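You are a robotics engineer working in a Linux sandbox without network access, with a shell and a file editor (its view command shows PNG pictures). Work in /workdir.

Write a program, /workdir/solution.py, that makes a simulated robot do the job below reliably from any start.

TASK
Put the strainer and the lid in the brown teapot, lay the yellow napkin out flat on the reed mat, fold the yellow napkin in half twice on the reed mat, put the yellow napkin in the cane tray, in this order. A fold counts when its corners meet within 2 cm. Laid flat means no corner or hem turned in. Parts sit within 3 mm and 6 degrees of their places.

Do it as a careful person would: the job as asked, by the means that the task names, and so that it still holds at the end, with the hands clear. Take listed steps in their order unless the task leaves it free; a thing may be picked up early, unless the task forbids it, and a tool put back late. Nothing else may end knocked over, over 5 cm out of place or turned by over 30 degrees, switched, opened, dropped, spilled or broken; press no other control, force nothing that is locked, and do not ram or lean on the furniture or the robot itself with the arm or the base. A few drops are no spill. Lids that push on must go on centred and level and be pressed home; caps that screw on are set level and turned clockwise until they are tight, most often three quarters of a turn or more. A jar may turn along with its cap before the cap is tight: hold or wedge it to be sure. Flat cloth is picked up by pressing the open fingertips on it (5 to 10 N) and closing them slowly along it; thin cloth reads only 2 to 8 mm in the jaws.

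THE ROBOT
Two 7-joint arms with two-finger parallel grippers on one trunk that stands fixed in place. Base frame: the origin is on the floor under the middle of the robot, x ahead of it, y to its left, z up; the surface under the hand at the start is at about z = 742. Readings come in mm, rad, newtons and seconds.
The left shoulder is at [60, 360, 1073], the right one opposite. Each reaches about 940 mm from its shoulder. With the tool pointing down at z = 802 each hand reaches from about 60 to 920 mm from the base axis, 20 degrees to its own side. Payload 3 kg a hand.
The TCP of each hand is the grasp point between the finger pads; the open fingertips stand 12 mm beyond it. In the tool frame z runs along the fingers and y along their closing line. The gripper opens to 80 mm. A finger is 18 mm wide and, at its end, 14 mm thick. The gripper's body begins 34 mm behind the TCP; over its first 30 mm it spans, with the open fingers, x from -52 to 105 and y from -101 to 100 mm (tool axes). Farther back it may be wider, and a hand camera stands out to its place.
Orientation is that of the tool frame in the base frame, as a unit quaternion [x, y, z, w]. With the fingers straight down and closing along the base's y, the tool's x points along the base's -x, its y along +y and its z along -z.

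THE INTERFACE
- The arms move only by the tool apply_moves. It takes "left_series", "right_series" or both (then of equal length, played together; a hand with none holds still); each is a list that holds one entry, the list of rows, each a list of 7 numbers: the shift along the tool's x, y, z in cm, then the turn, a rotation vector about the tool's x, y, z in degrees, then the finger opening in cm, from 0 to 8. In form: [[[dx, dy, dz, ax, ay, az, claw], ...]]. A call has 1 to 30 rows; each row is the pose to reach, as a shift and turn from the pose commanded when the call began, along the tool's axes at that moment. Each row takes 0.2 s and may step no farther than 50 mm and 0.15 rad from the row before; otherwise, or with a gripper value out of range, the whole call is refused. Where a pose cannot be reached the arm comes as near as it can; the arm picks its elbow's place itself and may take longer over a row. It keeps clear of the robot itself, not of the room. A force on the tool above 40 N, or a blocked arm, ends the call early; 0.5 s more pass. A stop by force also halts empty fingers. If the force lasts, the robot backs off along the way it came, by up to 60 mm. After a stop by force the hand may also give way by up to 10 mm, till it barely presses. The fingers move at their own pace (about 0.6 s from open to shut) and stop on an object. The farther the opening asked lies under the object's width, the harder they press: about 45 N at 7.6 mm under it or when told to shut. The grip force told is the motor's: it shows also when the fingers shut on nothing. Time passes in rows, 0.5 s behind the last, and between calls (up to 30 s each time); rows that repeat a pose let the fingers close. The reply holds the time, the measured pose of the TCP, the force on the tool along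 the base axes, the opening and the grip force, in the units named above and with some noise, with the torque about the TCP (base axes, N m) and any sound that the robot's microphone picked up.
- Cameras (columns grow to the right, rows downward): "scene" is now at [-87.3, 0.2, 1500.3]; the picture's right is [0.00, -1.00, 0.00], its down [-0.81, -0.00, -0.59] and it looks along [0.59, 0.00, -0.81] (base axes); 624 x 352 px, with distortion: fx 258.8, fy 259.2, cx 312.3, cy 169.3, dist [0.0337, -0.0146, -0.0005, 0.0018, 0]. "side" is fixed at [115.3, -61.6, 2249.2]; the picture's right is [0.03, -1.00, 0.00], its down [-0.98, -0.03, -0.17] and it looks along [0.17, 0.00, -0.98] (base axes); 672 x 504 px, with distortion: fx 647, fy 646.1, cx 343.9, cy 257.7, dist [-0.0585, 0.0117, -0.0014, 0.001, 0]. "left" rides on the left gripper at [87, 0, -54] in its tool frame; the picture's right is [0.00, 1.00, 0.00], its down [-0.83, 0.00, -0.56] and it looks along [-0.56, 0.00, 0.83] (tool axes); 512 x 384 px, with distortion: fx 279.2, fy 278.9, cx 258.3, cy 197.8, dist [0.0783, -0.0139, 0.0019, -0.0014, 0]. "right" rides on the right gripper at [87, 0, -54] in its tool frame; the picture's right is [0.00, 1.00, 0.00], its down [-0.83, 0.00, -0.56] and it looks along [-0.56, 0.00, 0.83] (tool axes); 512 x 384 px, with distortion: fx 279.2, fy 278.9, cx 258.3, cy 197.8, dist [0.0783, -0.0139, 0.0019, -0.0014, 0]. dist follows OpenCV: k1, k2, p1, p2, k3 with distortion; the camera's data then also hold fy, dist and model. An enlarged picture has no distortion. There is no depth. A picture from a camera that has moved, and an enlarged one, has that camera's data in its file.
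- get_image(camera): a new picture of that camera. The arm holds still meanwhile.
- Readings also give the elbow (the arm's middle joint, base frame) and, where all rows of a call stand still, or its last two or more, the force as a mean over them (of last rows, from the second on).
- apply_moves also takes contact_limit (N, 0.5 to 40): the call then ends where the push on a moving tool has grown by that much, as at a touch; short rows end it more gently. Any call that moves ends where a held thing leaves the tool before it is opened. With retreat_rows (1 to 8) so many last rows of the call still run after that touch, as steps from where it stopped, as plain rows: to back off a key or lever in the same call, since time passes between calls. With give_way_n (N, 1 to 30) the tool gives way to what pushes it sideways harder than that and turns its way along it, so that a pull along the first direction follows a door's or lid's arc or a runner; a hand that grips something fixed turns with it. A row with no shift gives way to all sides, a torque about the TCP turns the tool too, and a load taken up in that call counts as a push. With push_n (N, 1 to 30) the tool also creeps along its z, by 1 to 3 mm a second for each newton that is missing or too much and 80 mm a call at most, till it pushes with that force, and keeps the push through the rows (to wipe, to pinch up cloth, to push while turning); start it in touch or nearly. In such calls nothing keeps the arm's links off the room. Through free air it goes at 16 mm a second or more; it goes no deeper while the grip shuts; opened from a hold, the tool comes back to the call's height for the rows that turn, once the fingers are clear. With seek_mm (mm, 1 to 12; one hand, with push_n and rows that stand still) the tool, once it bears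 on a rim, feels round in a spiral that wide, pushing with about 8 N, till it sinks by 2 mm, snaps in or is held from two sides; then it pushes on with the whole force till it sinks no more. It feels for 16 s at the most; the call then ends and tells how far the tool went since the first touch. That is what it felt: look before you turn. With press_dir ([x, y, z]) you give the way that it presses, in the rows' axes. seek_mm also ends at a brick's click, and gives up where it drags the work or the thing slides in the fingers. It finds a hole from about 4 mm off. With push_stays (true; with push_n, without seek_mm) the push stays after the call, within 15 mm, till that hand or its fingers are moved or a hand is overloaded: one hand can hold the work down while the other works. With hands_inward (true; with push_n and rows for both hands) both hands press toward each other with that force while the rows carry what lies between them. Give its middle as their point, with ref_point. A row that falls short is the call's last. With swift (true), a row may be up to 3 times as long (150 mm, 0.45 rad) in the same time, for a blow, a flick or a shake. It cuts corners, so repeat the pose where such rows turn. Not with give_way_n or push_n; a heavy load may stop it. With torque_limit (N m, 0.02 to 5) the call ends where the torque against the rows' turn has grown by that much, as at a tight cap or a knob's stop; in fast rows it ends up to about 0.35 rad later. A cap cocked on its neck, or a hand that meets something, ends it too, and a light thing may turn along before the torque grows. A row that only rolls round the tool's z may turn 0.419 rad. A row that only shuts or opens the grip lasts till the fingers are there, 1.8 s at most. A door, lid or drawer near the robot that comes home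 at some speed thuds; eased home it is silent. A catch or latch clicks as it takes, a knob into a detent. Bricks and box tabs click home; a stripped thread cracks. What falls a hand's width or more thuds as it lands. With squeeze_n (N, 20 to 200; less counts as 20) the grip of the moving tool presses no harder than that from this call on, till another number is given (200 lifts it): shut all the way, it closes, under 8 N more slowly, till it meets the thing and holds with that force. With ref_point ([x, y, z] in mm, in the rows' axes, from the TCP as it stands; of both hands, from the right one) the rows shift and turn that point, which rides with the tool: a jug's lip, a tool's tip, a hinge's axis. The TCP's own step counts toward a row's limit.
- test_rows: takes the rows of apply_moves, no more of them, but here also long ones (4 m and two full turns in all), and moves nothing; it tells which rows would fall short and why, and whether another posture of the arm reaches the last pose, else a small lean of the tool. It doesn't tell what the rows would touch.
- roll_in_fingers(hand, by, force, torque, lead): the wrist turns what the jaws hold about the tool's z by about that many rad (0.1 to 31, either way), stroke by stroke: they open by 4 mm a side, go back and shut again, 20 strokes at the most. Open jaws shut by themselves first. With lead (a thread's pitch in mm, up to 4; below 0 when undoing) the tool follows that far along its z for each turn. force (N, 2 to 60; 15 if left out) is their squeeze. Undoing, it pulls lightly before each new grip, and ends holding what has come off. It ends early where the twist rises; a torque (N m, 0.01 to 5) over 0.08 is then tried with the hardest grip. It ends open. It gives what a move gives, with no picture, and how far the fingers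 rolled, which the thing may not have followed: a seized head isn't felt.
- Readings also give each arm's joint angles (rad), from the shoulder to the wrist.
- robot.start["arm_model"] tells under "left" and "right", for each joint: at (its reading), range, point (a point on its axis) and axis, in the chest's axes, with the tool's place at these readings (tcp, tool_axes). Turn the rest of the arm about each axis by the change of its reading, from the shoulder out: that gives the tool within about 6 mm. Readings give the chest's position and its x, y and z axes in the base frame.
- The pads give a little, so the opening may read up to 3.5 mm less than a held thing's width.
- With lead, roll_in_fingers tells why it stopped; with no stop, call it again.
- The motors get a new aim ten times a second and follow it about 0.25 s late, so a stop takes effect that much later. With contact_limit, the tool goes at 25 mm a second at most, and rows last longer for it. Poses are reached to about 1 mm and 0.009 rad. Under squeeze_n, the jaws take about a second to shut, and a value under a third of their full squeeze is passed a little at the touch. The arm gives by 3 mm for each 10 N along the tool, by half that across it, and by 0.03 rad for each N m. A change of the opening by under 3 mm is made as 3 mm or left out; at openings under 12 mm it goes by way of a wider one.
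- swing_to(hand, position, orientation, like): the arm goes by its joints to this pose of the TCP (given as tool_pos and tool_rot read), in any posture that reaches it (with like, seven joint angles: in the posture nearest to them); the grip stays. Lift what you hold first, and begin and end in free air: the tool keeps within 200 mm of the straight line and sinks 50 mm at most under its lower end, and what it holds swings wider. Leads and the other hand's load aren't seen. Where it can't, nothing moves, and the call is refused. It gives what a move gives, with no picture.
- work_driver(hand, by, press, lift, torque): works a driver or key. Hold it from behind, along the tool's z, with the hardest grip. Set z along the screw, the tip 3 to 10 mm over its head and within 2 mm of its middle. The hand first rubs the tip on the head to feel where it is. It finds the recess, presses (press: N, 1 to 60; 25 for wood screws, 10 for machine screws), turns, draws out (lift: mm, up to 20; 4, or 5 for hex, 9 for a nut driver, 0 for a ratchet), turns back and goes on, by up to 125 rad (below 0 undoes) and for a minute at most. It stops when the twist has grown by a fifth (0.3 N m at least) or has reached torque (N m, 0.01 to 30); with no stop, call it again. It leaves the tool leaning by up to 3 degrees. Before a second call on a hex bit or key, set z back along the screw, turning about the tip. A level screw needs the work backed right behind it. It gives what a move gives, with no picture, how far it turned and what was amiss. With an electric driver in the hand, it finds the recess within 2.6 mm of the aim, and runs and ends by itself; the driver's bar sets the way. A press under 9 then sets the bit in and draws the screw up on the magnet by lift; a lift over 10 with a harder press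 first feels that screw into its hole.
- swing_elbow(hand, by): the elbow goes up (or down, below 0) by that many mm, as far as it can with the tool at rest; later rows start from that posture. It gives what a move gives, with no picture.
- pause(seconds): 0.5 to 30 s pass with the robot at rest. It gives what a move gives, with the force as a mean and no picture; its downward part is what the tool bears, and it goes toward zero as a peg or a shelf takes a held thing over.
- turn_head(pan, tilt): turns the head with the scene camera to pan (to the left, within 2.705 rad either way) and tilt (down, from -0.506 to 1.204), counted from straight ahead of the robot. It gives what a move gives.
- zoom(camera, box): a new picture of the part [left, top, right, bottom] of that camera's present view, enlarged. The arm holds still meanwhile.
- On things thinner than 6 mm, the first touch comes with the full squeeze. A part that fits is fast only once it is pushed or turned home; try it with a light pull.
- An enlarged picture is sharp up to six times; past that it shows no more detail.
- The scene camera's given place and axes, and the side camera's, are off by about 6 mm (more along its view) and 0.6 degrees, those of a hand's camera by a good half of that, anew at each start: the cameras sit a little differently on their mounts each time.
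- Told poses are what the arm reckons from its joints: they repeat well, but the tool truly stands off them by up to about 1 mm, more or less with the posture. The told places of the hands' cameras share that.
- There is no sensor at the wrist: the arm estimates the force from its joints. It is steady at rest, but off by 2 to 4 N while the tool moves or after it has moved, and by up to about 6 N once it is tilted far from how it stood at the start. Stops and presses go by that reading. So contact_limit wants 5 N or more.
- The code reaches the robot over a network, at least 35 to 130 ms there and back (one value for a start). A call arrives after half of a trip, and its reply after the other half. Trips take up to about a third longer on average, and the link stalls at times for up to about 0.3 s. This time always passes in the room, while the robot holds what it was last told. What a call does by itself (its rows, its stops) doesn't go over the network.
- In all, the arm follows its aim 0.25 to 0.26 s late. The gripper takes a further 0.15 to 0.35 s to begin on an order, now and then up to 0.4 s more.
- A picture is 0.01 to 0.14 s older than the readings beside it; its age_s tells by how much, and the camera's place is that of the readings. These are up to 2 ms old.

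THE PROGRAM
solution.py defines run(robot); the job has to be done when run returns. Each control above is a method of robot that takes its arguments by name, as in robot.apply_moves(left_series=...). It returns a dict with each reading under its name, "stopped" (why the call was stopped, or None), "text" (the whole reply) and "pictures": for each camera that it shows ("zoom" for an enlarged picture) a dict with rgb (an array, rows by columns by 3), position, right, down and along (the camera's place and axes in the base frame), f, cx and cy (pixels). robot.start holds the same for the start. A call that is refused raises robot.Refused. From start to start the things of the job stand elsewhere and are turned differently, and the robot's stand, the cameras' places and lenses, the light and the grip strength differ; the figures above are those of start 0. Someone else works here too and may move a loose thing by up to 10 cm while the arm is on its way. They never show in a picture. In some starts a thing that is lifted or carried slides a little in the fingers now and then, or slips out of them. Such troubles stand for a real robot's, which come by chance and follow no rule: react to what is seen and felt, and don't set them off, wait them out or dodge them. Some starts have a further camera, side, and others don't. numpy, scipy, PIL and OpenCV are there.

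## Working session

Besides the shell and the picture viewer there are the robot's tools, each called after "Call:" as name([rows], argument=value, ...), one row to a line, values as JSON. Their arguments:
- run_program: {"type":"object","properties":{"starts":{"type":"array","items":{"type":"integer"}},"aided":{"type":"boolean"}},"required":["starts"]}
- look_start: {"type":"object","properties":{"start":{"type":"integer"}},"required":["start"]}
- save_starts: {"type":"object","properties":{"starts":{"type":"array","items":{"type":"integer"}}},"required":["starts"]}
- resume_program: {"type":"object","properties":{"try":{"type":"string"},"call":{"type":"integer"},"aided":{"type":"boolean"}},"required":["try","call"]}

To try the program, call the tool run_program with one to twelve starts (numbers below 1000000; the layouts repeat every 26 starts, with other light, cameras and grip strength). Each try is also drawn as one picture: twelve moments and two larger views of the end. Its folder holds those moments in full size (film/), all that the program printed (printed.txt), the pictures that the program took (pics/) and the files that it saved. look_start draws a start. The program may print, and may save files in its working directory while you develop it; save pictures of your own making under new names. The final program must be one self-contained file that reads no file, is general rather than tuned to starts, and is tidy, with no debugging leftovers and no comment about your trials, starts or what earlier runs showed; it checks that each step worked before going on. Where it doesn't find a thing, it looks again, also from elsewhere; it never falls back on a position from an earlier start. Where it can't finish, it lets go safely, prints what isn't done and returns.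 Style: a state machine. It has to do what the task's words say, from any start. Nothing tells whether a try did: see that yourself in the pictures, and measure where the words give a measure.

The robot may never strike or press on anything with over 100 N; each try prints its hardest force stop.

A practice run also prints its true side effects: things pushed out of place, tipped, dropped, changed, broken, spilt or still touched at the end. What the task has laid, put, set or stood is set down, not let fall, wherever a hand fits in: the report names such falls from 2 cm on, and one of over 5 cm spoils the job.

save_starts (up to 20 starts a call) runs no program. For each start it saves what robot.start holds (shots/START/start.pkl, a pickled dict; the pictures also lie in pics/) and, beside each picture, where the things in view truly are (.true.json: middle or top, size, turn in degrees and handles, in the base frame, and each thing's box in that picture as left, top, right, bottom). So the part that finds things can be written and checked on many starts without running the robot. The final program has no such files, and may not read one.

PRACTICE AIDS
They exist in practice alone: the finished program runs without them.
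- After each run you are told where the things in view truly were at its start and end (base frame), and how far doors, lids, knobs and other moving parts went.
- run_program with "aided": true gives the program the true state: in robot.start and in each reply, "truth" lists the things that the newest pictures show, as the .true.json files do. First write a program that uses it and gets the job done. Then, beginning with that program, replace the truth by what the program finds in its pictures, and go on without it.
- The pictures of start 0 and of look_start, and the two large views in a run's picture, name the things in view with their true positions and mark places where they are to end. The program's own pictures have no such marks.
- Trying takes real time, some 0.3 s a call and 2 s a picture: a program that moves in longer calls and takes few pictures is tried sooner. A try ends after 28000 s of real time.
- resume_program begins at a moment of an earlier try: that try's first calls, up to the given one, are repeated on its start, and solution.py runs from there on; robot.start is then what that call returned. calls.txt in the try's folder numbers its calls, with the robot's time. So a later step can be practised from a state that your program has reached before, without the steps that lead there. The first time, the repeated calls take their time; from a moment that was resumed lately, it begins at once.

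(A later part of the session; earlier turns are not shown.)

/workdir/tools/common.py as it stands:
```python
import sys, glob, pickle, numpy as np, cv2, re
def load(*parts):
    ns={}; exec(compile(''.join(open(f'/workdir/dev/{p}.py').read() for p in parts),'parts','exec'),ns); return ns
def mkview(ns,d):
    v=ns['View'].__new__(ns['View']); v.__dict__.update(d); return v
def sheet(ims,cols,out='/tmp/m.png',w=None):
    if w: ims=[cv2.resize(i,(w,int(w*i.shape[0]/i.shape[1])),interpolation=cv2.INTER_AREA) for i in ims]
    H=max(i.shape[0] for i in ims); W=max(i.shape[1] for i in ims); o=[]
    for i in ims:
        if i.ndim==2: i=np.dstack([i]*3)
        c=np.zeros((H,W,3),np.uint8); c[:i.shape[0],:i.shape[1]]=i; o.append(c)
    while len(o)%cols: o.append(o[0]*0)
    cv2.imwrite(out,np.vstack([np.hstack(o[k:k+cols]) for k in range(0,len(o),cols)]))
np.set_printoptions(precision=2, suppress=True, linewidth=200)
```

```bash
cd /workdir; cat dev/d_log.py dev/d_draw.py dev/e6.py
```

```text
import os, time, pickle, re, json
np.set_printoptions(precision=1, suppress=True, linewidth=200)
T0=time.time(); LOG=open('log.txt','a'); START=int((re.findall(r'start(\d+)',os.getcwd()) or [0])[-1])
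TRUTH={}; NCALL=[0]; NOW=[0.]
def log(*a):
    print(f'[{NCALL[0]} {NOW[0]:.0f}s {time.time()-T0:.0f}]',*a,file=LOG,flush=True)
def note_truth(r):
    for t in r.get('truth',[]): TRUTH[t['name']]=t
_call=Arms.call
def _logged(self,name,**a):
    NCALL[0]+=1
    t0=NOW[0]; q0=self.reading.get(a.get('hand','')+'_joint angles')
    try: r=_call(self,name,**a)
    except Exception as e: log('   REFUSED',name,str(e)[:200]); raise
    note_truth(r); NOW[0]=r.get('t',NOW[0])
    if name=='swing_to': log('   SWING',a['hand'],f'{NOW[0]-t0:.1f}s',np.array(q0),np.array(r[a['hand']+'_joint angles']))
    if r.get('stopped'): log('   STOP',name,r['stopped'][:150])
    if name=='apply_moves' and ('short' in r['text'] or 'sound' in r['text']): log('   TEXT',[l[:200] for l in r['text'].split('\n') if 'short' in l or 'sound' in l])
    return r
Arms.call=_logged
def state(arms,tag,hands=HANDS):
    n=TRUTH.get('yellow napkin')
    log(tag,*[f"{h[0].upper()} {arms.pose(h)[0]} F{arms.force(h)} o{arms.opening(h)} g{arms.grip(h)}" for h in hands])
_clear=Arms.clear
def _clear2(self,ways):
    NCALL[0]+=1; keep=self.robot; got=[]
    class P:
        def test_rows(_,**k): got.append(keep.test_rows(**k)); return got[0]
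    self.robot=P()
    try: ok=_clear(self,ways)
    finally: self.robot=keep
    if not ok or NCALL[0]<20: log('   TEST',ok,got[0]['text'][:230].replace('\n',' | '))
    return ok
Arms.clear=_clear2
def truth_text():
    n=TRUTH.get('yellow napkin'); return f"open {n['lies_open']} {np.array(n['own_corners'],int).tolist()}" if n else ''
def draw_outline(o,truth=None,marks=(),text=''):
    im=o.plan.rgb[:,:,::-1].copy(); px=lambda p: np.round(o.plan.pixels(p)).astype(np.int32); labels=[]
    if o.found:
        for c in o.corners:
            if c.checked>0.03:
                for l in c.legs: cv2.polylines(im,[px(l)],False,(255,0,0),2)
            cv2.circle(im,tuple(px(c.tip).tolist()),7,(255,0,255) if c.checked>0.03 else (0,0,0),2 if c.checked>0.03 else 1)
            if c.checked>0: labels.append((px(c.tip),f'{c.checked*100:.0f}'))
    if truth:
        for t in truth['own_corners']: cv2.circle(im,tuple(px(t).tolist()),3,(0,0,255) if t[2]<749 else (255,255,255),-1)
    for m in marks: cv2.drawMarker(im,tuple(px(m).tolist()),(0,0,0),cv2.MARKER_CROSS,12,2)
    im=np.ascontiguousarray(im[::-1,::-1]); cv2.putText(im,text,(4,im.shape[0]-8),0,0.8,(255,255,255),2)
    for p,t in labels: cv2.putText(im,t,(int(im.shape[1]-p[0])+8,int(im.shape[0]-p[1])),0,0.7,(255,255,255),2)
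    return im
TABLE=740.; MAT=742.; SIZE=290.
Grip=namedtuple('Grip','spot yaw tilt width out')
class Job:
    def __init__(s,robot):
        note_truth(robot.start); s.arms=Arms(robot); s.mat=np.array(TRUTH['reed mat']['top'][:2])
        s.place=np.clip([560,0],s.mat-50,s.mat+50); s.c=np.array(TRUTH['yellow napkin']['centre'][:2]); s.held=[]; s.n=0
        s.rng=np.random.default_rng(START); s.white=np.array([0.02,0.2]); s.did='start'; s.it=0; s.o=None
    def surf(s,q): return MAT if (abs(q-s.mat)<228).all() else TABLE
    def away(s,z=830):
        arms=s.arms; d=at(unit((arms.aim['left'][0]-arms.aim['right'][0])[:2]),0)*60*(dist(arms.aim['left'][0],arms.aim['right'][0])<400)
        return {h:[To(arms.raised(h,min(z,785)),step=30),To(arms.raised(h,z)+SIDE[h]*d)] for h in HANDS}
    def look(s,c,half=230):
        arms=s.arms
        hand='left' if c[1]>-30 else 'right'; other='right' if hand=='left' else 'left'
        R=tool(0,-24); cam=at([np.clip(c[0]+10,420,680),c[1]],1170); p=cam-R@[87,0,-54]; W=s.away()
        W[hand].append(To(p,R,80)); W[other].append(To(at([560,c[1]+SIDE[other]*430],1000),tool(-SIDE[other]*45),80))
        for k in range(2):
            ok=arms.move(W)
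            for h in HANDS: arms.unwind(h)
            if ok: break
            W={h:w[-1:] for h,w in W.items()}
        uv=s.peek(hand).pixels([at(c+half*np.array(k),MAT) for k in((1,1),(1,-1),(-1,1),(-1,-1))])
        lo=np.maximum(uv.min(0),0); hi=np.minimum(uv.max(0),[512,384])
        z=View(arms.call('zoom',camera=hand,box=[int(x) for x in (*lo,*hi)])['pictures']['zoom'])
        pm=Plan(z,s.mat,np.array([205,205]),MAT,4.); g=tint(pm.rgb[pm.seen]); g=g[(g[:,1]<0.4)&(abs(g[:,0]-.03)<.2)&(g[:,1]>0)]
        if len(g)>100: s.white=np.median(g,0)
        pl=Plan(z,c,half+40,MAT+1); pl.seen[:,:max(0,int(s.mat[1]-236-pl.origin[1]))]=False
        o=Outline(pl,s.white)
        pickle.dump(dict(view=z.__dict__,truth=TRUTH['yellow napkin'],c=c,mat=TRUTH['reed mat'],white=s.white),open(f'look{NCALL[0]:03d}.pkl','wb'))
        return o
    def see(s):
        o=s.look(s.c)
        if o.found and not o.whole: o=s.look(o.middle)
        if not o.found: o=s.look(np.array(TRUTH['yellow napkin']['centre'][:2]))
        s.c=o.middle; s.o=o; s.it+=1; s.prev=s.did; s.T=TRUTH['yellow napkin']
        log('RESULT',s.did,'area',round(o.area/841),truth_text()); s.note(s.did,[],False)
        return o
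    def note(s,did,marks,say=True):
        s.did=did; cv2.imwrite(f'plan{s.it:02d}.png',draw_outline(s.o,s.T,marks,f"{s.prev} {s.T['lies_open']}"))
        if say: log('DO',did,np.array(marks).round().tolist())
    def peek(s,hand):
        v=View(s.arms.robot.start['pictures'][hand]); p,R=s.arms.pose(hand)
        v.position=p+R@[87,0,-54]; v.axes=np.array([[0,1,0],[-.83,0,-.56],[-.56,0,.83]])@R.T
        return v
    def tilt_for(s,h,q,yaw,first=0):
        opts=sorted(range(-40,21,2),key=lambda t:abs(t-first)); sp=[s.arms.spare(h,at(q,755),tool(yaw,t)) for t in opts]
        return next((t for t,x in zip(opts,sp) if x>=0),opts[int(np.argmax(sp))])
    def touch(s,q,tilt): return s.surf(q)+1.5+FINGERTIP*np.cos(np.radians(tilt))+9*abs(np.sin(np.radians(tilt)))
    def poses(s,G):
        d=unit(G['left'].spot-G['right'].spot)*np.clip(340-dist(G['left'].spot,G['right'].spot),0,200)/2 if len(G)==2 else np.zeros(2)
        P={}
        for h,g in G.items():
            z=s.touch(g.spot,g.tilt); R=tool(g.yaw,g.tilt); p=at(g.spot+SIDE[h]*d,z+110)
            P[h]=[(p,s.arms.leaned(h,p,R)),(at(g.spot,z+28),R),(at(g.spot,z+4),R)]
        return P
    def hover(s,G):
        P=s.poses(G)
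        return s.arms.move({h:[To(*p[0],G[h].width),To(*p[1]),To(*p[2],step=12)] for h,p in P.items()})
    def pinch(s,G):
        arms=s.arms; Z={h:s.touch(g.spot,g.tilt) for h,g in G.items()}
        if not s.hover(G): state(arms,'approach failed',G); return False
        t1=NOW[0]
        arms.move({h:[To(at(g.spot,Z[h]-2),step=3)] for h,g in G.items()}); Zm={h:arms.pose(h)[0][2] for h in G}; a=[(round(Zm[h]-Z[h],1),arms.force(h)[2]) for h in G]
        arms.move({h:[To(at(g.spot,Zm[h]-1.1),claw=0),To(at(g.spot-g.out*g.width/2,Zm[h]-1.1),step=12)] for h,g in G.items()})
        arms.move({h:[To(claw=0)] for h in G}); t2=NOW[0]
        for k in range(2):
            if arms.move({h:[To(at(arms.aim[h][0],Zm[h]+40),step=14)] for h in G}): break
        log(f'PINCH took {t2-t1:.1f}',[(float(x),float(y)) for x,y in a],[(arms.opening(h),arms.grip(h)) for h in G])
        return all(arms.opening(h)>0.8 for h in G)
    def drop(s,hs):
        s.arms.move({h:[To(at(s.arms.aim[h][0],MAT+22),step=20),To(claw=45)] for h in hs})
    def release(s,G,rel):
        arms=s.arms; Z={h:s.touch(g.spot,g.tilt) for h,g in G.items()}
        if rel==0: arms.move({h:[To(claw=40)] for h in G}); return
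        arms.move({h:[To(at(g.spot,Z[h]-1.5),step=2)] for h,g in G.items()}); Zm={h:arms.pose(h)[0][2] for h in G}; t=NOW[0]
        arms.move({h:[To(at(g.spot,Zm[h]-0.8),claw=g.width+12),To(at(g.spot+g.out*(g.width/2+6),Zm[h]-0.8),step=9)] for h,g in G.items()})
        log('released',[round(Zm[h]-Z[h],1) for h in G],[arms.opening(h) for h in G],[arms.force(h)[2] for h in G])
    def one(s,o):
        arms=s.arms; true=[c for c in o.corners if c.checked>0.04 and all(dist(c.tip,p)>80 for p in s.held)]
        if true: c=max(true,key=lambda c:c.checked*1000+dist(c.tip,o.middle)*.3); C,d=c.tip,c.inward
        else:
            C=o.edge[np.argmax(np.linalg.norm(o.edge-o.middle,axis=1)+s.rng.normal(0,15,len(o.edge))*(s.it>1))]; d=unit(o.edge[np.linalg.norm(o.edge-C,axis=1)<35].mean(0)-C)
        q=C+d*28; x=np.clip(s.place[0],0,600); y0=max(s.mat[1]-150,-230)
        yaw,end=min([(heading(d)+90+k,k) for k in (0,180)],key=lambda y:max(abs(arms.roll('left',q,y[0])),abs(arms.roll('left',[x,y0],y[1])),abs(arms.roll('left',[x,y0+430],y[1]))))
        s.note('one '+('corner' if true else 'tip'),[q])
        if arms.aim['right'][0][1]>-300: arms.move({'right':[To(at([520,-520],1050),tool(0))]})
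        if not s.pinch({'left':Grip(q,yaw,s.tilt_for('left',q,yaw),44,np.zeros(2))}): s.drop(['left']); return
        way=[at(q,950),at([x,y0],1140),at([x,y0+110],1070),at([x,y0+260],900),at([x,y0+370],790),at([x,y0+430],761)]
        W=[To(p,arms.leaned('left',p,tool(yaw if k==0 else end))) for k,p in enumerate(way)]
        ok=arms.move({'left':W[:2],'right':[To(at([520,-600],1050),tool(0))]},rest=2) and arms.move({'left':W[2:]})
        s.drop(['left']); s.c=np.array([x,y0+230]); s.held=[np.array([x,y0+440])]
    def chords(s,o):
        out=[]; true=[c for c in o.corners if c.checked>0.05]; fine=lambda p:any(dist(c.tip,p)<15 for c in true); held=lambda p:any(dist(q,p)<55 for q in s.held)
        for c in true:
            for k in (0,1):
                L=len(c.legs[k]); e=c.legs[k][-1]
                if L>255 or (L>200 and held(e) and dist(c.tip,s.held[np.argmin([dist(q,e) for q in s.held])])>245):
                    far=e if L>255 else min(s.held,key=lambda q:dist(q,e)); far=min(o.corners,key=lambda t:dist(t.tip,far)).tip if L<=255 else far
                    if dist(c.tip,far)>240: out.append((300+40*fine(far)-abs(dist(c.tip,far)-282),'side',c.tip,far) if k==0 else (300+40*fine(far)-abs(dist(c.tip,far)-282),'side',far,c.tip))
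                elif L>135:
                    p=c.legs[k][max(125,L-35)]; out.append((90+L*.35,'hem',*((c.tip,p) if k==0 else (p,c.tip))))
        tips=[o.edge[i] for i in np.flatnonzero((o.bends(30)>22)&(o.bends(30)>=maximum_filter1d(o.bends(30),41,mode='wrap')))]
        for a in tips:
            for b in tips:
                L=dist(a,b)
                if 190<L<335:
                    off=(o.edge-a)@across(unit(b-a))
                    if off.min()>-28 and off.max()>70:
                        out.append((120+sum(55*fine(p)+35*held(p) for p in (a,b))-.5*abs(L-285)+off.min()+.1*off.max(),'chord',a,b))
        return out
    def grips(s,o,kind,a,b,var):
        # the cloth lies to the left of a -> b
        d=unit(b-a); n=across(d); arms=s.arms
        if kind=='side': inset,w=((19,44),(27,32))[var]; qs=[a+(d+n)*inset,b+(n-d)*inset]
        elif kind=='hem': w=40; qs=[a+d*12+n*16,b-d*12+n*16]
        else:
            w=44; qs=[p+unit(o.edge[np.linalg.norm(o.edge-p,axis=1)<45].mean(0)-p)*24 for p in (a,b)]
        opts=[]
        for ql,qr in (qs,qs[::-1]):
            hd=90+wrap(heading(ql-qr)-90); span=dist(ql,qr); far=np.sign(n@along(hd-90))
            if abs(hd-90)>115: continue
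            for first in ([0,14] if span>200 else [14,20]):
                G={}
                for h,q in zip(HANDS,(ql,qr)):
                    yaw=hd-90-SIDE[h]*(90+45*far*(kind!='hem'))
                    G[h]=Grip(q,yaw,s.tilt_for(h,q,yaw,first),w,(unit(SIDE[h]*along(hd)-n) if kind=='side' else np.zeros(2)))
                opts.append((max(dist(g.spot,arms.shoulder[h][:2]) for h,g in G.items())-1.5*(ql[1]-qr[1])+first,G,far))
        for _,G,far in sorted(opts,key=lambda x:x[0]):
            if arms.clear({h:p[::2] for h,p in s.poses(G).items()}): return G,far
        return None,0
    def lay(s,G,far,rel,depth):
        arms=s.arms
        if not s.pinch(G): s.drop(HANDS); return
        l,r=(arms.aim[h][0][:2] for h in HANDS); hd=90+wrap(heading(l-r)-90); span=dist(l,r); m0=(l+r)/2; y=s.place[1]
        off={h:g.yaw-hd+90 for h,g in G.items()}; first=0 if span>200 else 14
        xe=s.place[0]-far*(145-depth); x0=np.clip(xe+far*(SIZE-depth+75),310,860)
        k=max(int(abs(hd-90)/8.2),int(dist(at(m0,160),at([x0,y],345))/45))+1
        way=[(at(m0,MAT+160)+f*(at([x0,y],MAT+345)-at(m0,MAT+160)),hd+(90-hd)*f) for f in np.linspace(0,1,k+1)]+[(at([x0,y],MAT+SIZE-depth+22),90)]; k+=2
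        way+=[(at([x0-far*90,y],MAT+SIZE-depth-40),90),(at([xe+far*110,y],MAT+90),90),(at([xe+far*40,y],MAT+30),90)]
        W={}; E={}
        for h in HANDS:
            W[h]=[]
            for p,a in way:
                q=p+SIDE[h]*at(along(a),0)*span/2; W[h].append(To(q,arms.leaned(h,q,tool(a-90+off[h],first)),step=49.5 if len(W[h])<k else 38))
            q=np.array([xe,y+SIDE[h]*span/2]); t=s.tilt_for(h,q,off[h],first); E[h]=Grip(q,off[h],t,G[h].width,turn(UP,90-hd)[:2,:2]@G[h].out)
            W[h].append(To(at(q,s.touch(q,t)+3),tool(off[h],t),step=15))
        ok=arms.move({h:w[:k] for h,w in W.items()},rest=1)
        if not ok: state(arms,'hang failed')
        if arms.move({h:w[k:] for h,w in W.items()}): s.release(E,rel)
        else: state(arms,'lay failed'); s.drop(HANDS)
        s.c=s.place.copy(); s.held=[E[h].spot+E[h].out*25 for h in HANDS]
    def stroke(s,o,paths,dz,anchor=None):
        # paths: list of (start,end) for one hand; the other hand holds the cloth down
        arms=s.arms; a,b=paths[0]; d=unit(b-a); h='left' if a[1]>o.middle[1] else 'right'; k='right' if h=='left' else 'left'
        if anchor is None:
            pts=[a+np.array([x,y]) for x in range(-260,261,15) for y in range(-260,261,15)]
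            pts=[p for p in pts if 165<dist(p,a)<230 and (a-p)[1]*SIDE[h]>60 and o.depth(p)>32]
            if not pts: log('no anchor'); return
            anchor=min(pts,key=lambda p:abs((p-a)@across(d))-.3*abs(p[1]-a[1]))
        hd=heading(a-anchor)
        G={h:Grip(a,hd+180,min(s.tilt_for(h,q,hd+180) for q in (a,b)),12,0),k:Grip(anchor,hd,s.tilt_for(k,anchor,hd),45,0)}
        if not s.hover(G): state(arms,'stroke approach failed'); return
        z=s.touch(a,G[h].tilt)+s.layers; zk=s.touch(anchor,G[k].tilt)+s.layers
        arms.move({k:[To(at(anchor,zk-2.5),step=3)]}); W=[]
        for a,b in paths: W+=[To(at(a,z+22)),To(at(a,z+5),step=12),To(at(a,z+dz),step=3),To(),To(at(b,z+dz),step=14),To(at(b,z+25))]
        arms.move({h:W[2:]}); state(arms,'stroked',[k])
        arms.move(s.away(800))
    def iron(s,o,quad,which,dz):
        for c in quad[which]:
            gap=dist(c,o.nearest(c)); d=unit(c-o.nearest(c)) if gap>12 else unit(c-quad.mean(0)) if s.layers==0 else np.sign(c-quad.mean(0))/2**.5
            s.stroke(o,[(c-d*(2*gap+50),c+d*22)],dz)
    def fold1(s,o,var):
        arms=s.arms; Q=o.quad(); Q=np.roll(Q,-int(np.argmin(Q@[1,1])),0)   # near right, far right, far left, near left
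        G,far=s.grips(o,'side',Q[1],Q[2],var); s.note(f'fold1 v{var}',[g.spot for g in G.values()])
        if not s.pinch(G): s.drop(HANDS); return
        log('pinched',truth_text()); W={}; E={}; hk=s.rng.choice([.85,1.0])
        for h,(f,n) in zip(HANDS,((Q[2],Q[3]),(Q[1],Q[0]))):
            p=arms.aim[h][0][:2]; d=unit(n-f); mid=(f+n)/2; r=(mid-G[h].spot)@d; e=p+d*2*((mid-p)@d); t=s.tilt_for(h,e,G[h].yaw); m=(p+e)/2
            W[h]=[To(at(p+(m-p)*.45,MAT+r*.68*hk),step=25),To(at(m,MAT+r*hk),tool(G[h].yaw,t),step=25),To(at(e+(m-e)*.45,MAT+r*.62*hk),step=25),To(at(e+(m-e)*.1,MAT+30),step=25),To(at(e,s.touch(e,t)+5),step=8)]
        arms.move({h:w[:2] for h,w in W.items()}); arms.call('get_image',camera='scene'); log('apex',hk,truth_text())
        arms.move({h:w[2:] for h,w in W.items()}); log('down',truth_text()); arms.move({h:[To(claw=36)] for h in HANDS}); s.did+=f' h{hk}'
        s.c=(Q[0]+Q[3])/2*.75+(Q[1]+Q[2])/2*.25; return Q
def run(robot):
    j=Job(robot); j.layers=0; stall=0; best=0; var=START%2; dz=(-0.6,0.2)[START//2%2]; sides=0
    while NOW[0]<200:
        o=j.see()
        if o.area>0.86*SIZE**2: break
        stall=0 if o.area>best+2500 else stall+1; best=max(best,o.area); G=None
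        if j.it>1 and stall<4:
            for sc,kind,a,b in sorted([(c[0]+j.rng.normal(0,1+25*stall),*c[1:]) for c in j.chords(o)],key=lambda c:-c[0])[:4]:
                G,far=j.grips(o,kind,a,b,var)
                if G: break
        if G: j.note(f'{kind}{var if kind=="side" else ""} L{dist(a,b):.0f}',[g.spot for g in G.values()]); j.lay(G,far,int(kind=='side' and var==1),(35,38)[var] if kind=='side' else 18)
        else: j.one(o); stall=0; best=0
    else: return
    gaps=lambda o,Q: np.array([dist(c,o.nearest(c)) for c in Q])
    Q=o.quad(); log('gaps',gaps(o,Q),'sides',np.linalg.norm(Q-np.roll(Q,1,0),axis=1))
    j.note(f'iron {dz}',Q); j.iron(o,Q,[0,1,2,3],dz); o=j.see(); Q=o.quad(); g=gaps(o,Q); log('gaps',g,'sides',np.linalg.norm(Q-np.roll(Q,1,0),axis=1))
    if g.max()>11:
        c=Q[g.argmax()]; n=o.nearest(c); d=unit(c-n); j.note('roll',[c])
        j.stroke(o,[(n-d*8,n-d*(2*g.max()+20))],-1.0); o=j.see(); j.note('iron2',[c]); j.stroke(o,[(c-d*(2*g.max()+70),c+d*22)],dz); o=j.see()
    if NOW[0]>230: return
    Q=j.fold1(o,START//4%2)
    if Q is None: return
    o=j.see(); j.layers=1.5; Q=o.quad(); Q=np.roll(Q,-int(np.argmin(Q@[1,1])),0); j.note('iron3',Q); j.iron(o,Q,[0,3],dz); o=j.see()
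```

```bash
cd /workdir; for s in 1 3 9 19; do echo == $s; grep -E 'RESULT|DO|gaps|TEST F|SWING|TEXT|STOP|PINCH|released|apex|down|pinched' runs/009_start$s/log.txt | cut -c1-210; done
```

```text
== 1
[2 2s 4] RESULT start area 26 open 0.27 [[295, 344, 741], [331, 262, 741], [465, 257, 747], [418, 421, 742]]
[2 2s 4] DO one corner [[427.0, 389.0]]
[8 13s 44] PINCH took 3.7 [(0.2, 3.6)] [(2.4, 35.3)]
[13 26s 110] RESULT one corner area 33 open 0.34 [[496, 57, 747], [511, 17, 743], [543, 110, 753], [503, 297, 741]]
[14 26s 111] DO chord L219 [[538.0, 252.0], [555.0, 53.0]]
[19 36s 138] PINCH took 3.8 [(-0.6, 1.9), (0.2, 6.5)] [(2.2, 35.1), (1.9, 35.4)]
[24 48s 179] RESULT chord L219 area 65 open 0.63 [[393, 16, 743], [579, -107, 749], [594, -41, 747], [634, 160, 743]]
[25 48s 179] DO hem L208 [[558.0, 123.0], [414.0, 8.0]]
[30 64s 217] PINCH took 7.6 [(-0.4, 5.7), (-0.0, 5.6)] [(2.2, 5.0), (2.2, 6.1)]
[35 79s 269]    SWING left 1.9s [-0.   0.7  0.8  1.3 -0.2  1.7  0.8] [0.4 0.5 0.2 1.2 0.1 1.7 0.6]
[36 83s 274]    SWING right 3.7s [-1.6 -0.3  1.4  2.3  0.4  0.9 -1.2] [-0.4 -0.   0.2  2.3  0.   0.9 -0.9]
[37 83s 275] RESULT hem L208 area 72 open 0.71 [[364, -104, 743], [645, -86, 743], [614, 128, 755], [416, 84, 743]]
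[38 83s 278]    TEST False right hand would fall short: row 1, 2 (row 1: the arm would meet the other arm; short by 38.0 mm and 0.279 rad; another posture of the arm reaches the last pose)
[39 83s 280]    TEST False right hand would fall short: row 1, 2 (row 1: the arm would meet the other arm; short by 47.0 mm and 0.367 rad; another posture of the arm reaches the last pose)
[40 83s 280] DO side1 L278 [[618.0, -62.0], [395.0, -73.0]]
[45 95s 307] PINCH took 3.9 [(-0.4, 3.1), (0.3, 2.2)] [(2.2, 4.4), (0.0, 27.3)]
[48 102s 320] RESULT side1 L278 area 72 open 0.71 [[367, -98, 743], [629, -70, 742], [617, 127, 754], [416, 84, 743]]
[49 102s 323]    TEST False right hand would fall short: row 1, 2 (row 1: the arm would meet the other arm; short by 34.0 mm and 0.244 rad; another posture of the arm reaches the last pose)
[50 102s 324]    TEST False right hand would fall short: row 1, 2 (row 1: the arm would meet the other arm; short by 46.0 mm and 0.367 rad; another posture of the arm reaches the last pose)
[51 102s 325] DO side1 L256 [[598.0, -56.0], [396.0, -67.0]]
[56 113s 352] PINCH took 4.1 [(-0.6, 4.0), (0.1, 6.7)] [(1.9, 35.2), (1.4, 34.9)]
[60 124s 420] released [np.float64(0.9), np.float64(0.4)] [44.2, 43.7] [np.float64(-0.1), np.float64(1.9)]
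[62 129s 428]    SWING left 1.8s [ 0.   0.6  0.7  1.3 -0.1  1.7  0.7] [0.4 0.5 0.1 1.2 0.2 1.7 0.6]
[63 129s 429] RESULT side1 L256 area 89 open 0.87 [[634, -70, 745], [600, 82, 743], [386, 148, 756], [386, -125, 743]]
[63 129s 429] gaps [12.5 36.5 39.2 13.9] sides [294.7 289.8 258.3 281.2]
[63 129s 429] DO iron -0.6 [[383.0, -134.0], [673.0, -126.0], [663.0, 132.0], [383.0, 161.0]]
[81 174s 557]    SWING left 1.5s [ 0.1  0.6  0.6  1.3 -0.   1.7  0.7] [0.4 0.5 0.1 1.3 0.2 1.7 0.5]
[82 174s 559] RESULT iron -0.6 area 87 open 0.85 [[637, -65, 744], [598, 84, 744], [395, 167, 750], [381, -120, 743]]
[82 174s 559] gaps [17.6 34.2 35.8  3.1] sides [300.2 276.7 257.4 268.3]
[82 174s 559] DO roll [[666.0, 137.0]]
[88 192s 609] RESULT roll area 74 open 0.73 [[642, -68, 744], [543, 57, 764], [395, 167, 750], [381, -119, 743]]
[88 192s 609] DO iron2 [[666.0, 137.0]]
[94 209s 641] RESULT iron2 area 85 open 0.84 [[652, -72, 744], [615, 96, 745], [419, 166, 751], [384, -119, 743]]
[95 209s 641] DO fold1 v0 [[651.0, 125.0], [657.0, -98.0]]
[100 217s 675] PINCH took 3.6 [(-0.1, 5.1), (0.2, 3.6)] [(1.7, 34.9), (2.4, 34.9)]
[100 217s 675] pinched open 0.84 [[650, -70, 789], [625, 98, 751], [415, 166, 750], [389, -120, 743]]
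[102 219s 687] apex 1.0 open 0.52 [[535, -76, 867], [537, 105, 799], [415, 166, 750], [389, -120, 743]]
[103 222s 702] down open 0.42 [[421, -79, 756], [477, 110, 744], [413, 167, 750], [376, -119, 744]]
[106 227s 726] RESULT fold1 v0 h1.0 area 42 open 0.42 [[438, -86, 746], [473, 108, 744], [411, 165, 750], [372, -115, 744]]
[106 227s 726] DO iron3 [[373.0, -116.0], [505.0, -135.0], [536.0, 157.0], [422.0, 159.0]]
[116 251s 775]    SWING left 2.1s [-0.2  0.5  0.9  1.6 -0.1  1.6  0.7] [0.5 0.3 0.1 1.6 0.2 1.6 0.6]
[117 251s 776] RESULT iron3 area 41 open 0.41 [[394, -141, 744], [452, 112, 744], [385, 153, 750], [339, -126, 744]]
== 3
[2 2s 4] RESULT start area 20 open 0.23 [[446, 222, 744], [519, 162, 741], [651, 236, 741], [490, 254, 777]]
[2 2s 4] DO one corner [[630.0, 243.0]]
[8 15s 55] PINCH took 3.2 [(0.2, 5.7)] [(3.1, 39.2)]
[13 29s 148] RESULT one corner area 30 open 0.29 [[524, -50, 743], [596, -42, 743], [549, 204, 741], [549, 24, 754]]
[14 29s 149] DO chord L271 [[575.0, 205.0], [542.0, -40.0]]
[19 41s 191] PINCH took 4.1 [(0.3, 5.5), (1.3, 7.4)] [(2.7, 39.2), (2.7, 38.5)]
[24 54s 246] RESULT chord L271 area 41 open 0.41 [[405, -186, 743], [597, -136, 743], [423, 57, 752], [549, -32, 743]]
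[25 54s 247] DO chord L261 [[448.0, 61.0], [573.0, -127.0]]
[30 64s 277] PINCH took 3.8 [(0.1, 6.4), (-0.1, 6.2)] [(2.7, 38.7), (2.0, 9.1)]
[35 77s 334] RESULT chord L261 area 81 open 0.79 [[443, -164, 743], [706, -191, 743], [682, 66, 757], [505, 111, 741]]
[36 77s 335] DO chord L279 [[519.0, 88.0], [465.0, -148.0]]
[41 88s 370] PINCH took 4.3 [(-0.7, 5.9), (0.1, 4.4)] [(2.0, 38.6), (1.7, 38.7)]
[46 102s 412] RESULT chord L279 area 95 open 0.94 [[412, -201, 743], [690, -214, 745], [698, 66, 743], [420, 61, 743]]
[46 102s 412] gaps [19.2  8.1  1.8 17.7] sides [290.  285.6 282.2 285. ]
[46 102s 412] DO iron 0.2 [[409.0, -217.0], [695.0, -215.0], [696.0, 67.0], [411.0, 73.0]]
[64 144s 540] RESULT iron 0.2 area 100 open 0.99 [[407, -226, 744], [701, -230, 745], [703, 64, 743], [411, 66, 745]]
[64 144s 540] gaps [2.4 0.3 1.1 7.4] sides [291.  286.5 290.6 291.3]
[65 144s 540] DO fold1 v0 [[681.0, 46.0], [681.0, -206.0]]
[70 153s 565] PINCH took 4.4 [(-0.4, 3.6), (0.0, 5.2)] [(1.7, 39.2), (1.7, 39.2)]
[70 153s 565] pinched open 0.9 [[417, -224, 743], [677, -195, 774], [670, 29, 780], [424, 66, 745]]
[72 155s 574] apex 1.0 open 0.55 [[417, -224, 743], [570, -193, 845], [558, 31, 855], [424, 66, 745]]
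[73 158s 600] down open 0.45 [[411, -223, 745], [464, -192, 746], [446, 33, 746], [420, 66, 747]]
[76 162s 620] RESULT fold1 v0 h1.0 area 46 open 0.47 [[411, -223, 744], [476, -201, 751], [455, 56, 746], [420, 66, 747]]
[76 162s 620] DO iron3 [[417.0, -221.0], [550.0, -224.0], [554.0, 69.0], [419.0, 68.0]]
[86 185s 690] RESULT iron3 area 46 open 0.45 [[405, -221, 744], [469, -207, 758], [449, 72, 746], [414, 68, 747]]
== 9
[2 2s 4] RESULT start area 20 open 0.23 [[429, 308, 741], [483, 249, 741], [607, 260, 757], [477, 340, 777]]
[2 2s 4] DO one tip [[607.0, 295.0]]
[8 15s 45] PINCH took 3.7 [(0.3, 5.6)] [(2.7, 9.7)]
[13 28s 112] RESULT one tip area 40 open 0.4 [[564, -84, 745], [621, -1, 745], [581, 242, 754], [484, 68, 743]]
[14 28s 113] DO chord L251 [[575.0, 212.0], [596.0, -7.0]]
[19 37s 145] PINCH took 3.9 [(0.2, 5.8), (0.3, 5.3)] [(3.1, 25.3), (2.0, 25.3)]
[24 50s 190] RESULT chord L251 area 83 open 0.81 [[458, -151, 743], [704, -125, 759], [700, 121, 753], [491, 136, 743]]
[25 50s 190] DO side1 L286 [[520.0, 99.0], [493.0, -131.0]]
[30 62s 218] PINCH took 4.2 [(-0.1, 3.2), (0.2, 5.0)] [(1.7, 25.3), (0.0, 19.7)]
[32 69s 232]    TEXT ['left hand out of reach, approached as far as the arm can: row 21 (row 21: the arm is stretched; short by 4.0 mm and 0.017 rad)']
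[33 69s 234]    TEXT ['left hand out of reach, approached as far as the arm can: row 1 (row 1: the arm is stretched; short by 11.0 mm and 0.087 rad)']
[34 69s 235] RESULT side1 L286 area 82 open 0.8 [[463, -143, 743], [702, -124, 760], [701, 121, 753], [491, 117, 745]]
[35 69s 235] DO chord L257 [[513.0, 92.0], [485.0, -130.0]]
[40 81s 262] PINCH took 4.3 [(-0.5, 3.6), (0.1, 6.8)] [(2.0, 24.7), (6.5, 18.5)]
[45 94s 304] RESULT chord L257 area 92 open 0.89 [[402, -150, 744], [648, -122, 754], [671, 138, 749], [419, 105, 743]]
[45 94s 304] gaps [14.8 27.8  1.4 44.9] sides [290.3 296.1 283.7 265.8]
[45 94s 304] DO iron -0.6 [[391.0, -155.0], [687.0, -154.0], [667.0, 129.0], [401.0, 135.0]]
[63 140s 421] RESULT iron -0.6 area 94 open 0.92 [[420, -163, 744], [696, -142, 761], [680, 135, 747], [392, 125, 750]]
[63 140s 421] gaps [3.1 9.2 8.1 4.1] sides [275.7 292.4 277.2 282.6]
[64 140s 422] DO fold1 v0 [[659.0, 98.0], [691.0, -139.0]]
[69 149s 460] PINCH took 4.7 [(-0.3, 3.6), (-0.1, 7.4)] [(1.7, 23.8), (1.7, 25.4)]
[69 149s 460] pinched open 0.84 [[436, -175, 744], [676, -123, 808], [650, 96, 775], [402, 112, 750]]
[71 151s 471] apex 0.85 open 0.52 [[436, -175, 744], [568, -122, 861], [537, 95, 828], [401, 113, 750]]
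[72 153s 482] down open 0.45 [[440, -177, 744], [461, -121, 774], [428, 96, 744], [383, 111, 750]]
[75 159s 496]    SWING left 1.7s [ 0.1  0.5  0.7  1.4 -0.   1.7  0.7] [0.5 0.4 0.1 1.4 0.2 1.7 0.6]
[76 159s 497] RESULT fold1 v0 h0.85 area 45 open 0.45 [[440, -177, 744], [495, -128, 760], [422, 117, 748], [382, 110, 750]]
[76 159s 497] DO iron3 [[442.0, -176.0], [574.0, -156.0], [517.0, 121.0], [384.0, 108.0]]
[86 186s 581]    SWING left 4.7s [-1.8 -0.8  2.   1.3  0.8  1.9  0.3] [0.6 0.5 0.  1.4 0.2 1.7 0.6]
[87 186s 582] RESULT iron3 area 45 open 0.45 [[415, -170, 743], [475, -98, 753], [400, 136, 755], [368, 111, 750]]
== 19
[2 2s 4] RESULT start area 25 open 0.27 [[310, 309, 741], [348, 226, 741], [507, 197, 741], [362, 329, 777]]
[2 2s 4] DO one corner [[495.0, 222.0]]
[8 16s 58] PINCH took 3.7 [(-0.3, 4.7)] [(2.0, 28.5)]
[13 30s 140] RESULT one corner area 36 open 0.36 [[448, -85, 746], [542, 17, 744], [519, 237, 741], [461, 16, 743]]
[14 30s 140] DO chord L234 [[511.0, 205.0], [561.0, 5.0]]
[19 38s 171] PINCH took 3.3 [(-0.3, 4.5), (1.2, 4.3)] [(2.0, 28.7), (2.6, 29.2)]
[24 49s 220] RESULT chord L234 area 77 open 0.75 [[455, -208, 743], [632, -112, 743], [647, 118, 743], [430, 77, 743]]
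[25 49s 220] DO side1 L282 [[461.0, 47.0], [482.0, -181.0]]
[30 60s 245] PINCH took 4.2 [(-0.3, 5.5), (0.0, 5.8)] [(0.0, 22.4), (0.0, 22.5)]
[33 67s 256] RESULT side1 L282 area 72 open 0.71 [[461, -200, 743], [633, -112, 743], [652, 117, 743], [444, 57, 743]]
[34 67s 256] DO chord L251 [[470.0, 46.0], [480.0, -173.0]]
[39 82s 300] PINCH took 7.6 [(-0.1, 4.5), (-0.2, 3.2)] [(2.0, 29.1), (2.3, 28.7)]
[44 95s 348] RESULT chord L251 area 92 open 0.9 [[370, -160, 743], [576, -105, 743], [628, 128, 743], [364, 91, 743]]
[44 95s 348] gaps [27.6 34.2 10.1 38.6] sides [297.  281.5 272.5 288.8]
[44 95s 348] DO iron 0.2 [[353.0, -177.0], [633.0, -149.0], [636.0, 124.0], [347.0, 120.0]]
[49 113s 387]    TEXT ['left hand out of reach, approached as far as the arm can: row 14 (row 14: the arm would meet the other arm; short by 25.0 mm and 0.0 rad)', 'right hand out of reach, approached as far as
[50 115s 389]    TEXT ['left hand out of reach, approached as far as the arm can: row 1 (row 1: the arm would meet the other arm; short by 11.0 mm and 0.07 rad)']
[51 118s 393]    TEXT ['left hand out of reach, approached as far as the arm can: row 7 (row 7: the arm would meet the other arm; short by 21.0 mm and 0.0 rad)']
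[53 122s 399] RESULT iron 0.2 area 93 open 0.92 [[339, -170, 743], [571, -108, 743], [629, 128, 743], [362, 91, 743]]
[53 122s 399] gaps [ 2.4 34.8 11.2 32.8] sides [289.4 287.6 276.9 285.7]
[53 122s 399] DO roll [[629.0, -152.0]]
[59 137s 431]    SWING left 1.5s [ 0.2  0.5  0.6  1.3 -0.   1.7  0.7] [0.5 0.5 0.1 1.3 0.2 1.7 0.6]
[60 137s 432] RESULT roll area 81 open 0.8 [[340, -171, 743], [527, -68, 760], [629, 128, 743], [362, 91, 743]]
[60 137s 432] DO iron2 [[629.0, -152.0]]
[66 150s 487] RESULT iron2 area 85 open 0.84 [[368, -172, 743], [580, -118, 749], [624, 106, 743], [361, 91, 743]]
[67 150s 488] DO fold1 v0 [[608.0, 76.0], [622.0, -132.0]]
[72 159s 524] PINCH took 3.8 [(-0.3, 5.7), (0.4, 3.1)] [(2.0, 29.2), (1.7, 29.5)]
[72 159s 524] pinched open 0.8 [[364, -173, 743], [585, -126, 759], [591, 64, 771], [361, 91, 743]]
[74 162s 541] apex 1.0 open 0.49 [[364, -173, 743], [496, -143, 818], [480, 74, 842], [361, 91, 743]]
[75 164s 556] down open 0.41 [[365, -173, 745], [412, -140, 744], [366, 79, 743], [341, 104, 750]]
[78 170s 573] RESULT fold1 v0 h1.0 area 42 open 0.42 [[369, -176, 743], [421, -145, 744], [368, 86, 744], [336, 101, 749]]
[78 170s 573] DO iron3 [[380.0, -172.0], [507.0, -175.0], [452.0, 121.0], [331.0, 101.0]]
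[87 192s 662]    TEXT ['left hand out of reach, approached as far as the arm can: row 3 (row 3: joint 4 at its end (1 is at the shoulder); short by 17.0 mm and 0.0 rad)']
[88 197s 667]    SWING left 5.9s [ 2.7  0.7 -1.6  3.   1.4  0.7 -1.3] [-0.4 -0.7  1.6  3.   1.4  0.7 -1.3]
[90 205s 674]    SWING left 3.8s [-1.6 -0.6  1.5  2.3  0.7  1.  -1.3] [ 0.2 -0.  -0.3  2.3 -0.   0.9 -0.8]
[91 205s 676] RESULT iron3 area 41 open 0.42 [[343, -174, 743], [399, -143, 744], [354, 119, 744], [325, 108, 747]]
```

```bash
cd /workdir; cat tools/rows.py tools/plans.py tools/fake.py; python tools/rows.py /tmp/m.png 009 'plan*.png' 200 10 1 3 9 19 4 5 7 11
```

```text
import sys, glob, cv2, numpy as np, re
# rows.py out run pattern size maxcols [starts...]
out,run,pat,w,mc=sys.argv[1],sys.argv[2],sys.argv[3],int(sys.argv[4]),int(sys.argv[5]); only=sys.argv[6:]
rows=[]
for d in sorted(glob.glob(f'runs/{run}_*'),key=lambda d:int(re.findall(r'start(\d+)',d)[0])):
    s=re.findall(r'start(\d+)',d)[0]
    if only and s not in only: continue
    fs=sorted(glob.glob(d+'/'+pat))
    for k in range(0,len(fs),mc):
        r=np.zeros((w,w*mc,3),np.uint8)
        for i,f in enumerate(fs[k:k+mc]):
            im=cv2.imread(f); sc=w/max(im.shape[:2]); im=cv2.resize(im,None,fx=sc,fy=sc,interpolation=cv2.INTER_AREA)[:w,:w]
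            r[:im.shape[0],i*w:i*w+im.shape[1]]=im; cv2.putText(r,s+':'+f.split('/')[-1][:-4],(i*w+2,12),0,0.42,(255,255,255),1)
        rows.append(r)
cv2.imwrite(out,np.vstack(rows))
import sys; sys.path.insert(0,'/workdir/tools')
from common import *
# plans.py run cols half scale start:index,index ...
ns=load('p_core'); run,cols,half,sc=sys.argv[1],int(sys.argv[2]),int(sys.argv[3]),float(sys.argv[4]); out=[]
for a in sys.argv[5:]:
    s,idx=a.split(':'); d0=f'/workdir/runs/{run}_start{s}'; fs=sorted(glob.glob(d0+'/look*.pkl'))
    res={int(m[0]):m[1] for m in re.findall(r'\[(\d+) [^\]]*\] RESULT (.*?) area',open(d0+'/log.txt').read())}
    fs=[f for f in fs if int(re.findall(r'look(\d+)',f)[0]) in res] or fs
    for i in (range(len(fs)) if idx=='' else map(int,idx.split(','))):
        d=pickle.load(open(fs[i],'rb')); v=mkview(ns,d['view']); T=d['truth']
        p=ns['Plan'](v,np.array(T['centre']),np.array([half,half]),743,1/sc); im=np.clip(p.rgb[:,:,::-1]*(190/np.percentile(p.rgb,97)),0,255).astype(np.uint8)
        for t in T['own_corners']: cv2.circle(im,tuple(np.int32(p.pixels(t)).tolist()),2,(0,0,255) if t[2]<747 else (255,255,255),-1)
        im=np.ascontiguousarray(im[::-1,::-1]); n=int(re.findall(r'look(\d+)',fs[i])[0])
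        cv2.putText(im,f"{s}:{i} {res.get(n,n)} {T['lies_open']}",(3,13),0,0.5,(0,0,0),2); out.append(im)
sheet(out,cols)
# a kinematic stand-in for the robot: catches coding slips before a real run
import sys,pickle,glob,json,os,numpy as np
from scipy.spatial.transform import Rotation
class Refused(Exception): pass
class Fake:
    Refused=Refused
    def __init__(s,start,looks):
        s.start=pickle.load(open(f'/workdir/shots/{start}/start.pkl','rb')); T={}
        for f in glob.glob(f'/workdir/shots/{start}/pics/*.true.json'):
            d=json.load(open(f))
            for t in (d if isinstance(d,list) else d.get('things',d)): T[t['name']]=t
        s.start['truth']=list(T.values()); s.r={k:v for k,v in s.start.items() if k!='pictures'}; s.looks=looks; s.k=0
    def out(s,**k): return {**s.r,'stopped':None,'text':'',**k}
    def apply_moves(s,left_series=None,right_series=None,**o):
        for h,ser in (('left',left_series),('right',right_series)):
            if not ser: continue
            rows=np.array(ser[0]); assert len(rows)<=30; prev=np.zeros(7)
            for r in rows:
                assert np.linalg.norm(r[:3]-prev[:3])<=5.0*(3 if o.get('swift') else 1),('step',r,prev); assert 0<=r[6]<=8
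                assert (Rotation.from_rotvec(prev[3:6],degrees=True).inv()*Rotation.from_rotvec(r[3:6],degrees=True)).magnitude()<=0.15*(3 if o.get('swift') else 1),('turn',r,prev); prev=r
            R=Rotation.from_quat(s.r[h+'_tool_rot']); s.r[h+'_tool_pos']=(np.array(s.r[h+'_tool_pos'])+R.apply(r[:3]*10)).tolist()
            s.r[h+'_tool_rot']=(R*Rotation.from_rotvec(r[3:6],degrees=True)).as_quat().tolist(); s.r[h+'_opening']=max(r[6]*10,2.0)
        s.r['t']=s.r['t']+0.2*len(rows)+0.6
        return s.out()
    def test_rows(s,**k): return {'text':'ok'}
    def swing_to(s,**k): return s.out()
    def pause(s,seconds): return s.out()
    def get_image(s,camera): return s.out(pictures=s.start['pictures'])
    def zoom(s,camera,box):
        if camera!='scene': s.k+=1
        v=pickle.load(open(s.looks[s.k%len(s.looks)],'rb'))['view']
        return s.out(pictures={'zoom':dict(rgb=v['rgb'],position=v['position'],right=v['axes'][0],down=v['axes'][1],along=v['axes'][2],f=v['focal'][0],cx=v['centre'][0],cy=v['centre'][1])})
if __name__=='__main__':
    st=int(sys.argv[1]); looks=sorted(glob.glob(sys.argv[2])); os.makedirs(f'/tmp/fake_start{st}',exist_ok=True); os.chdir(f'/tmp/fake_start{st}'); open('log.txt','w')
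    ns={}; exec(compile(open('/workdir/solution.py').read(),'solution.py','exec'),ns); ns['run'](Fake(st,looks))
```

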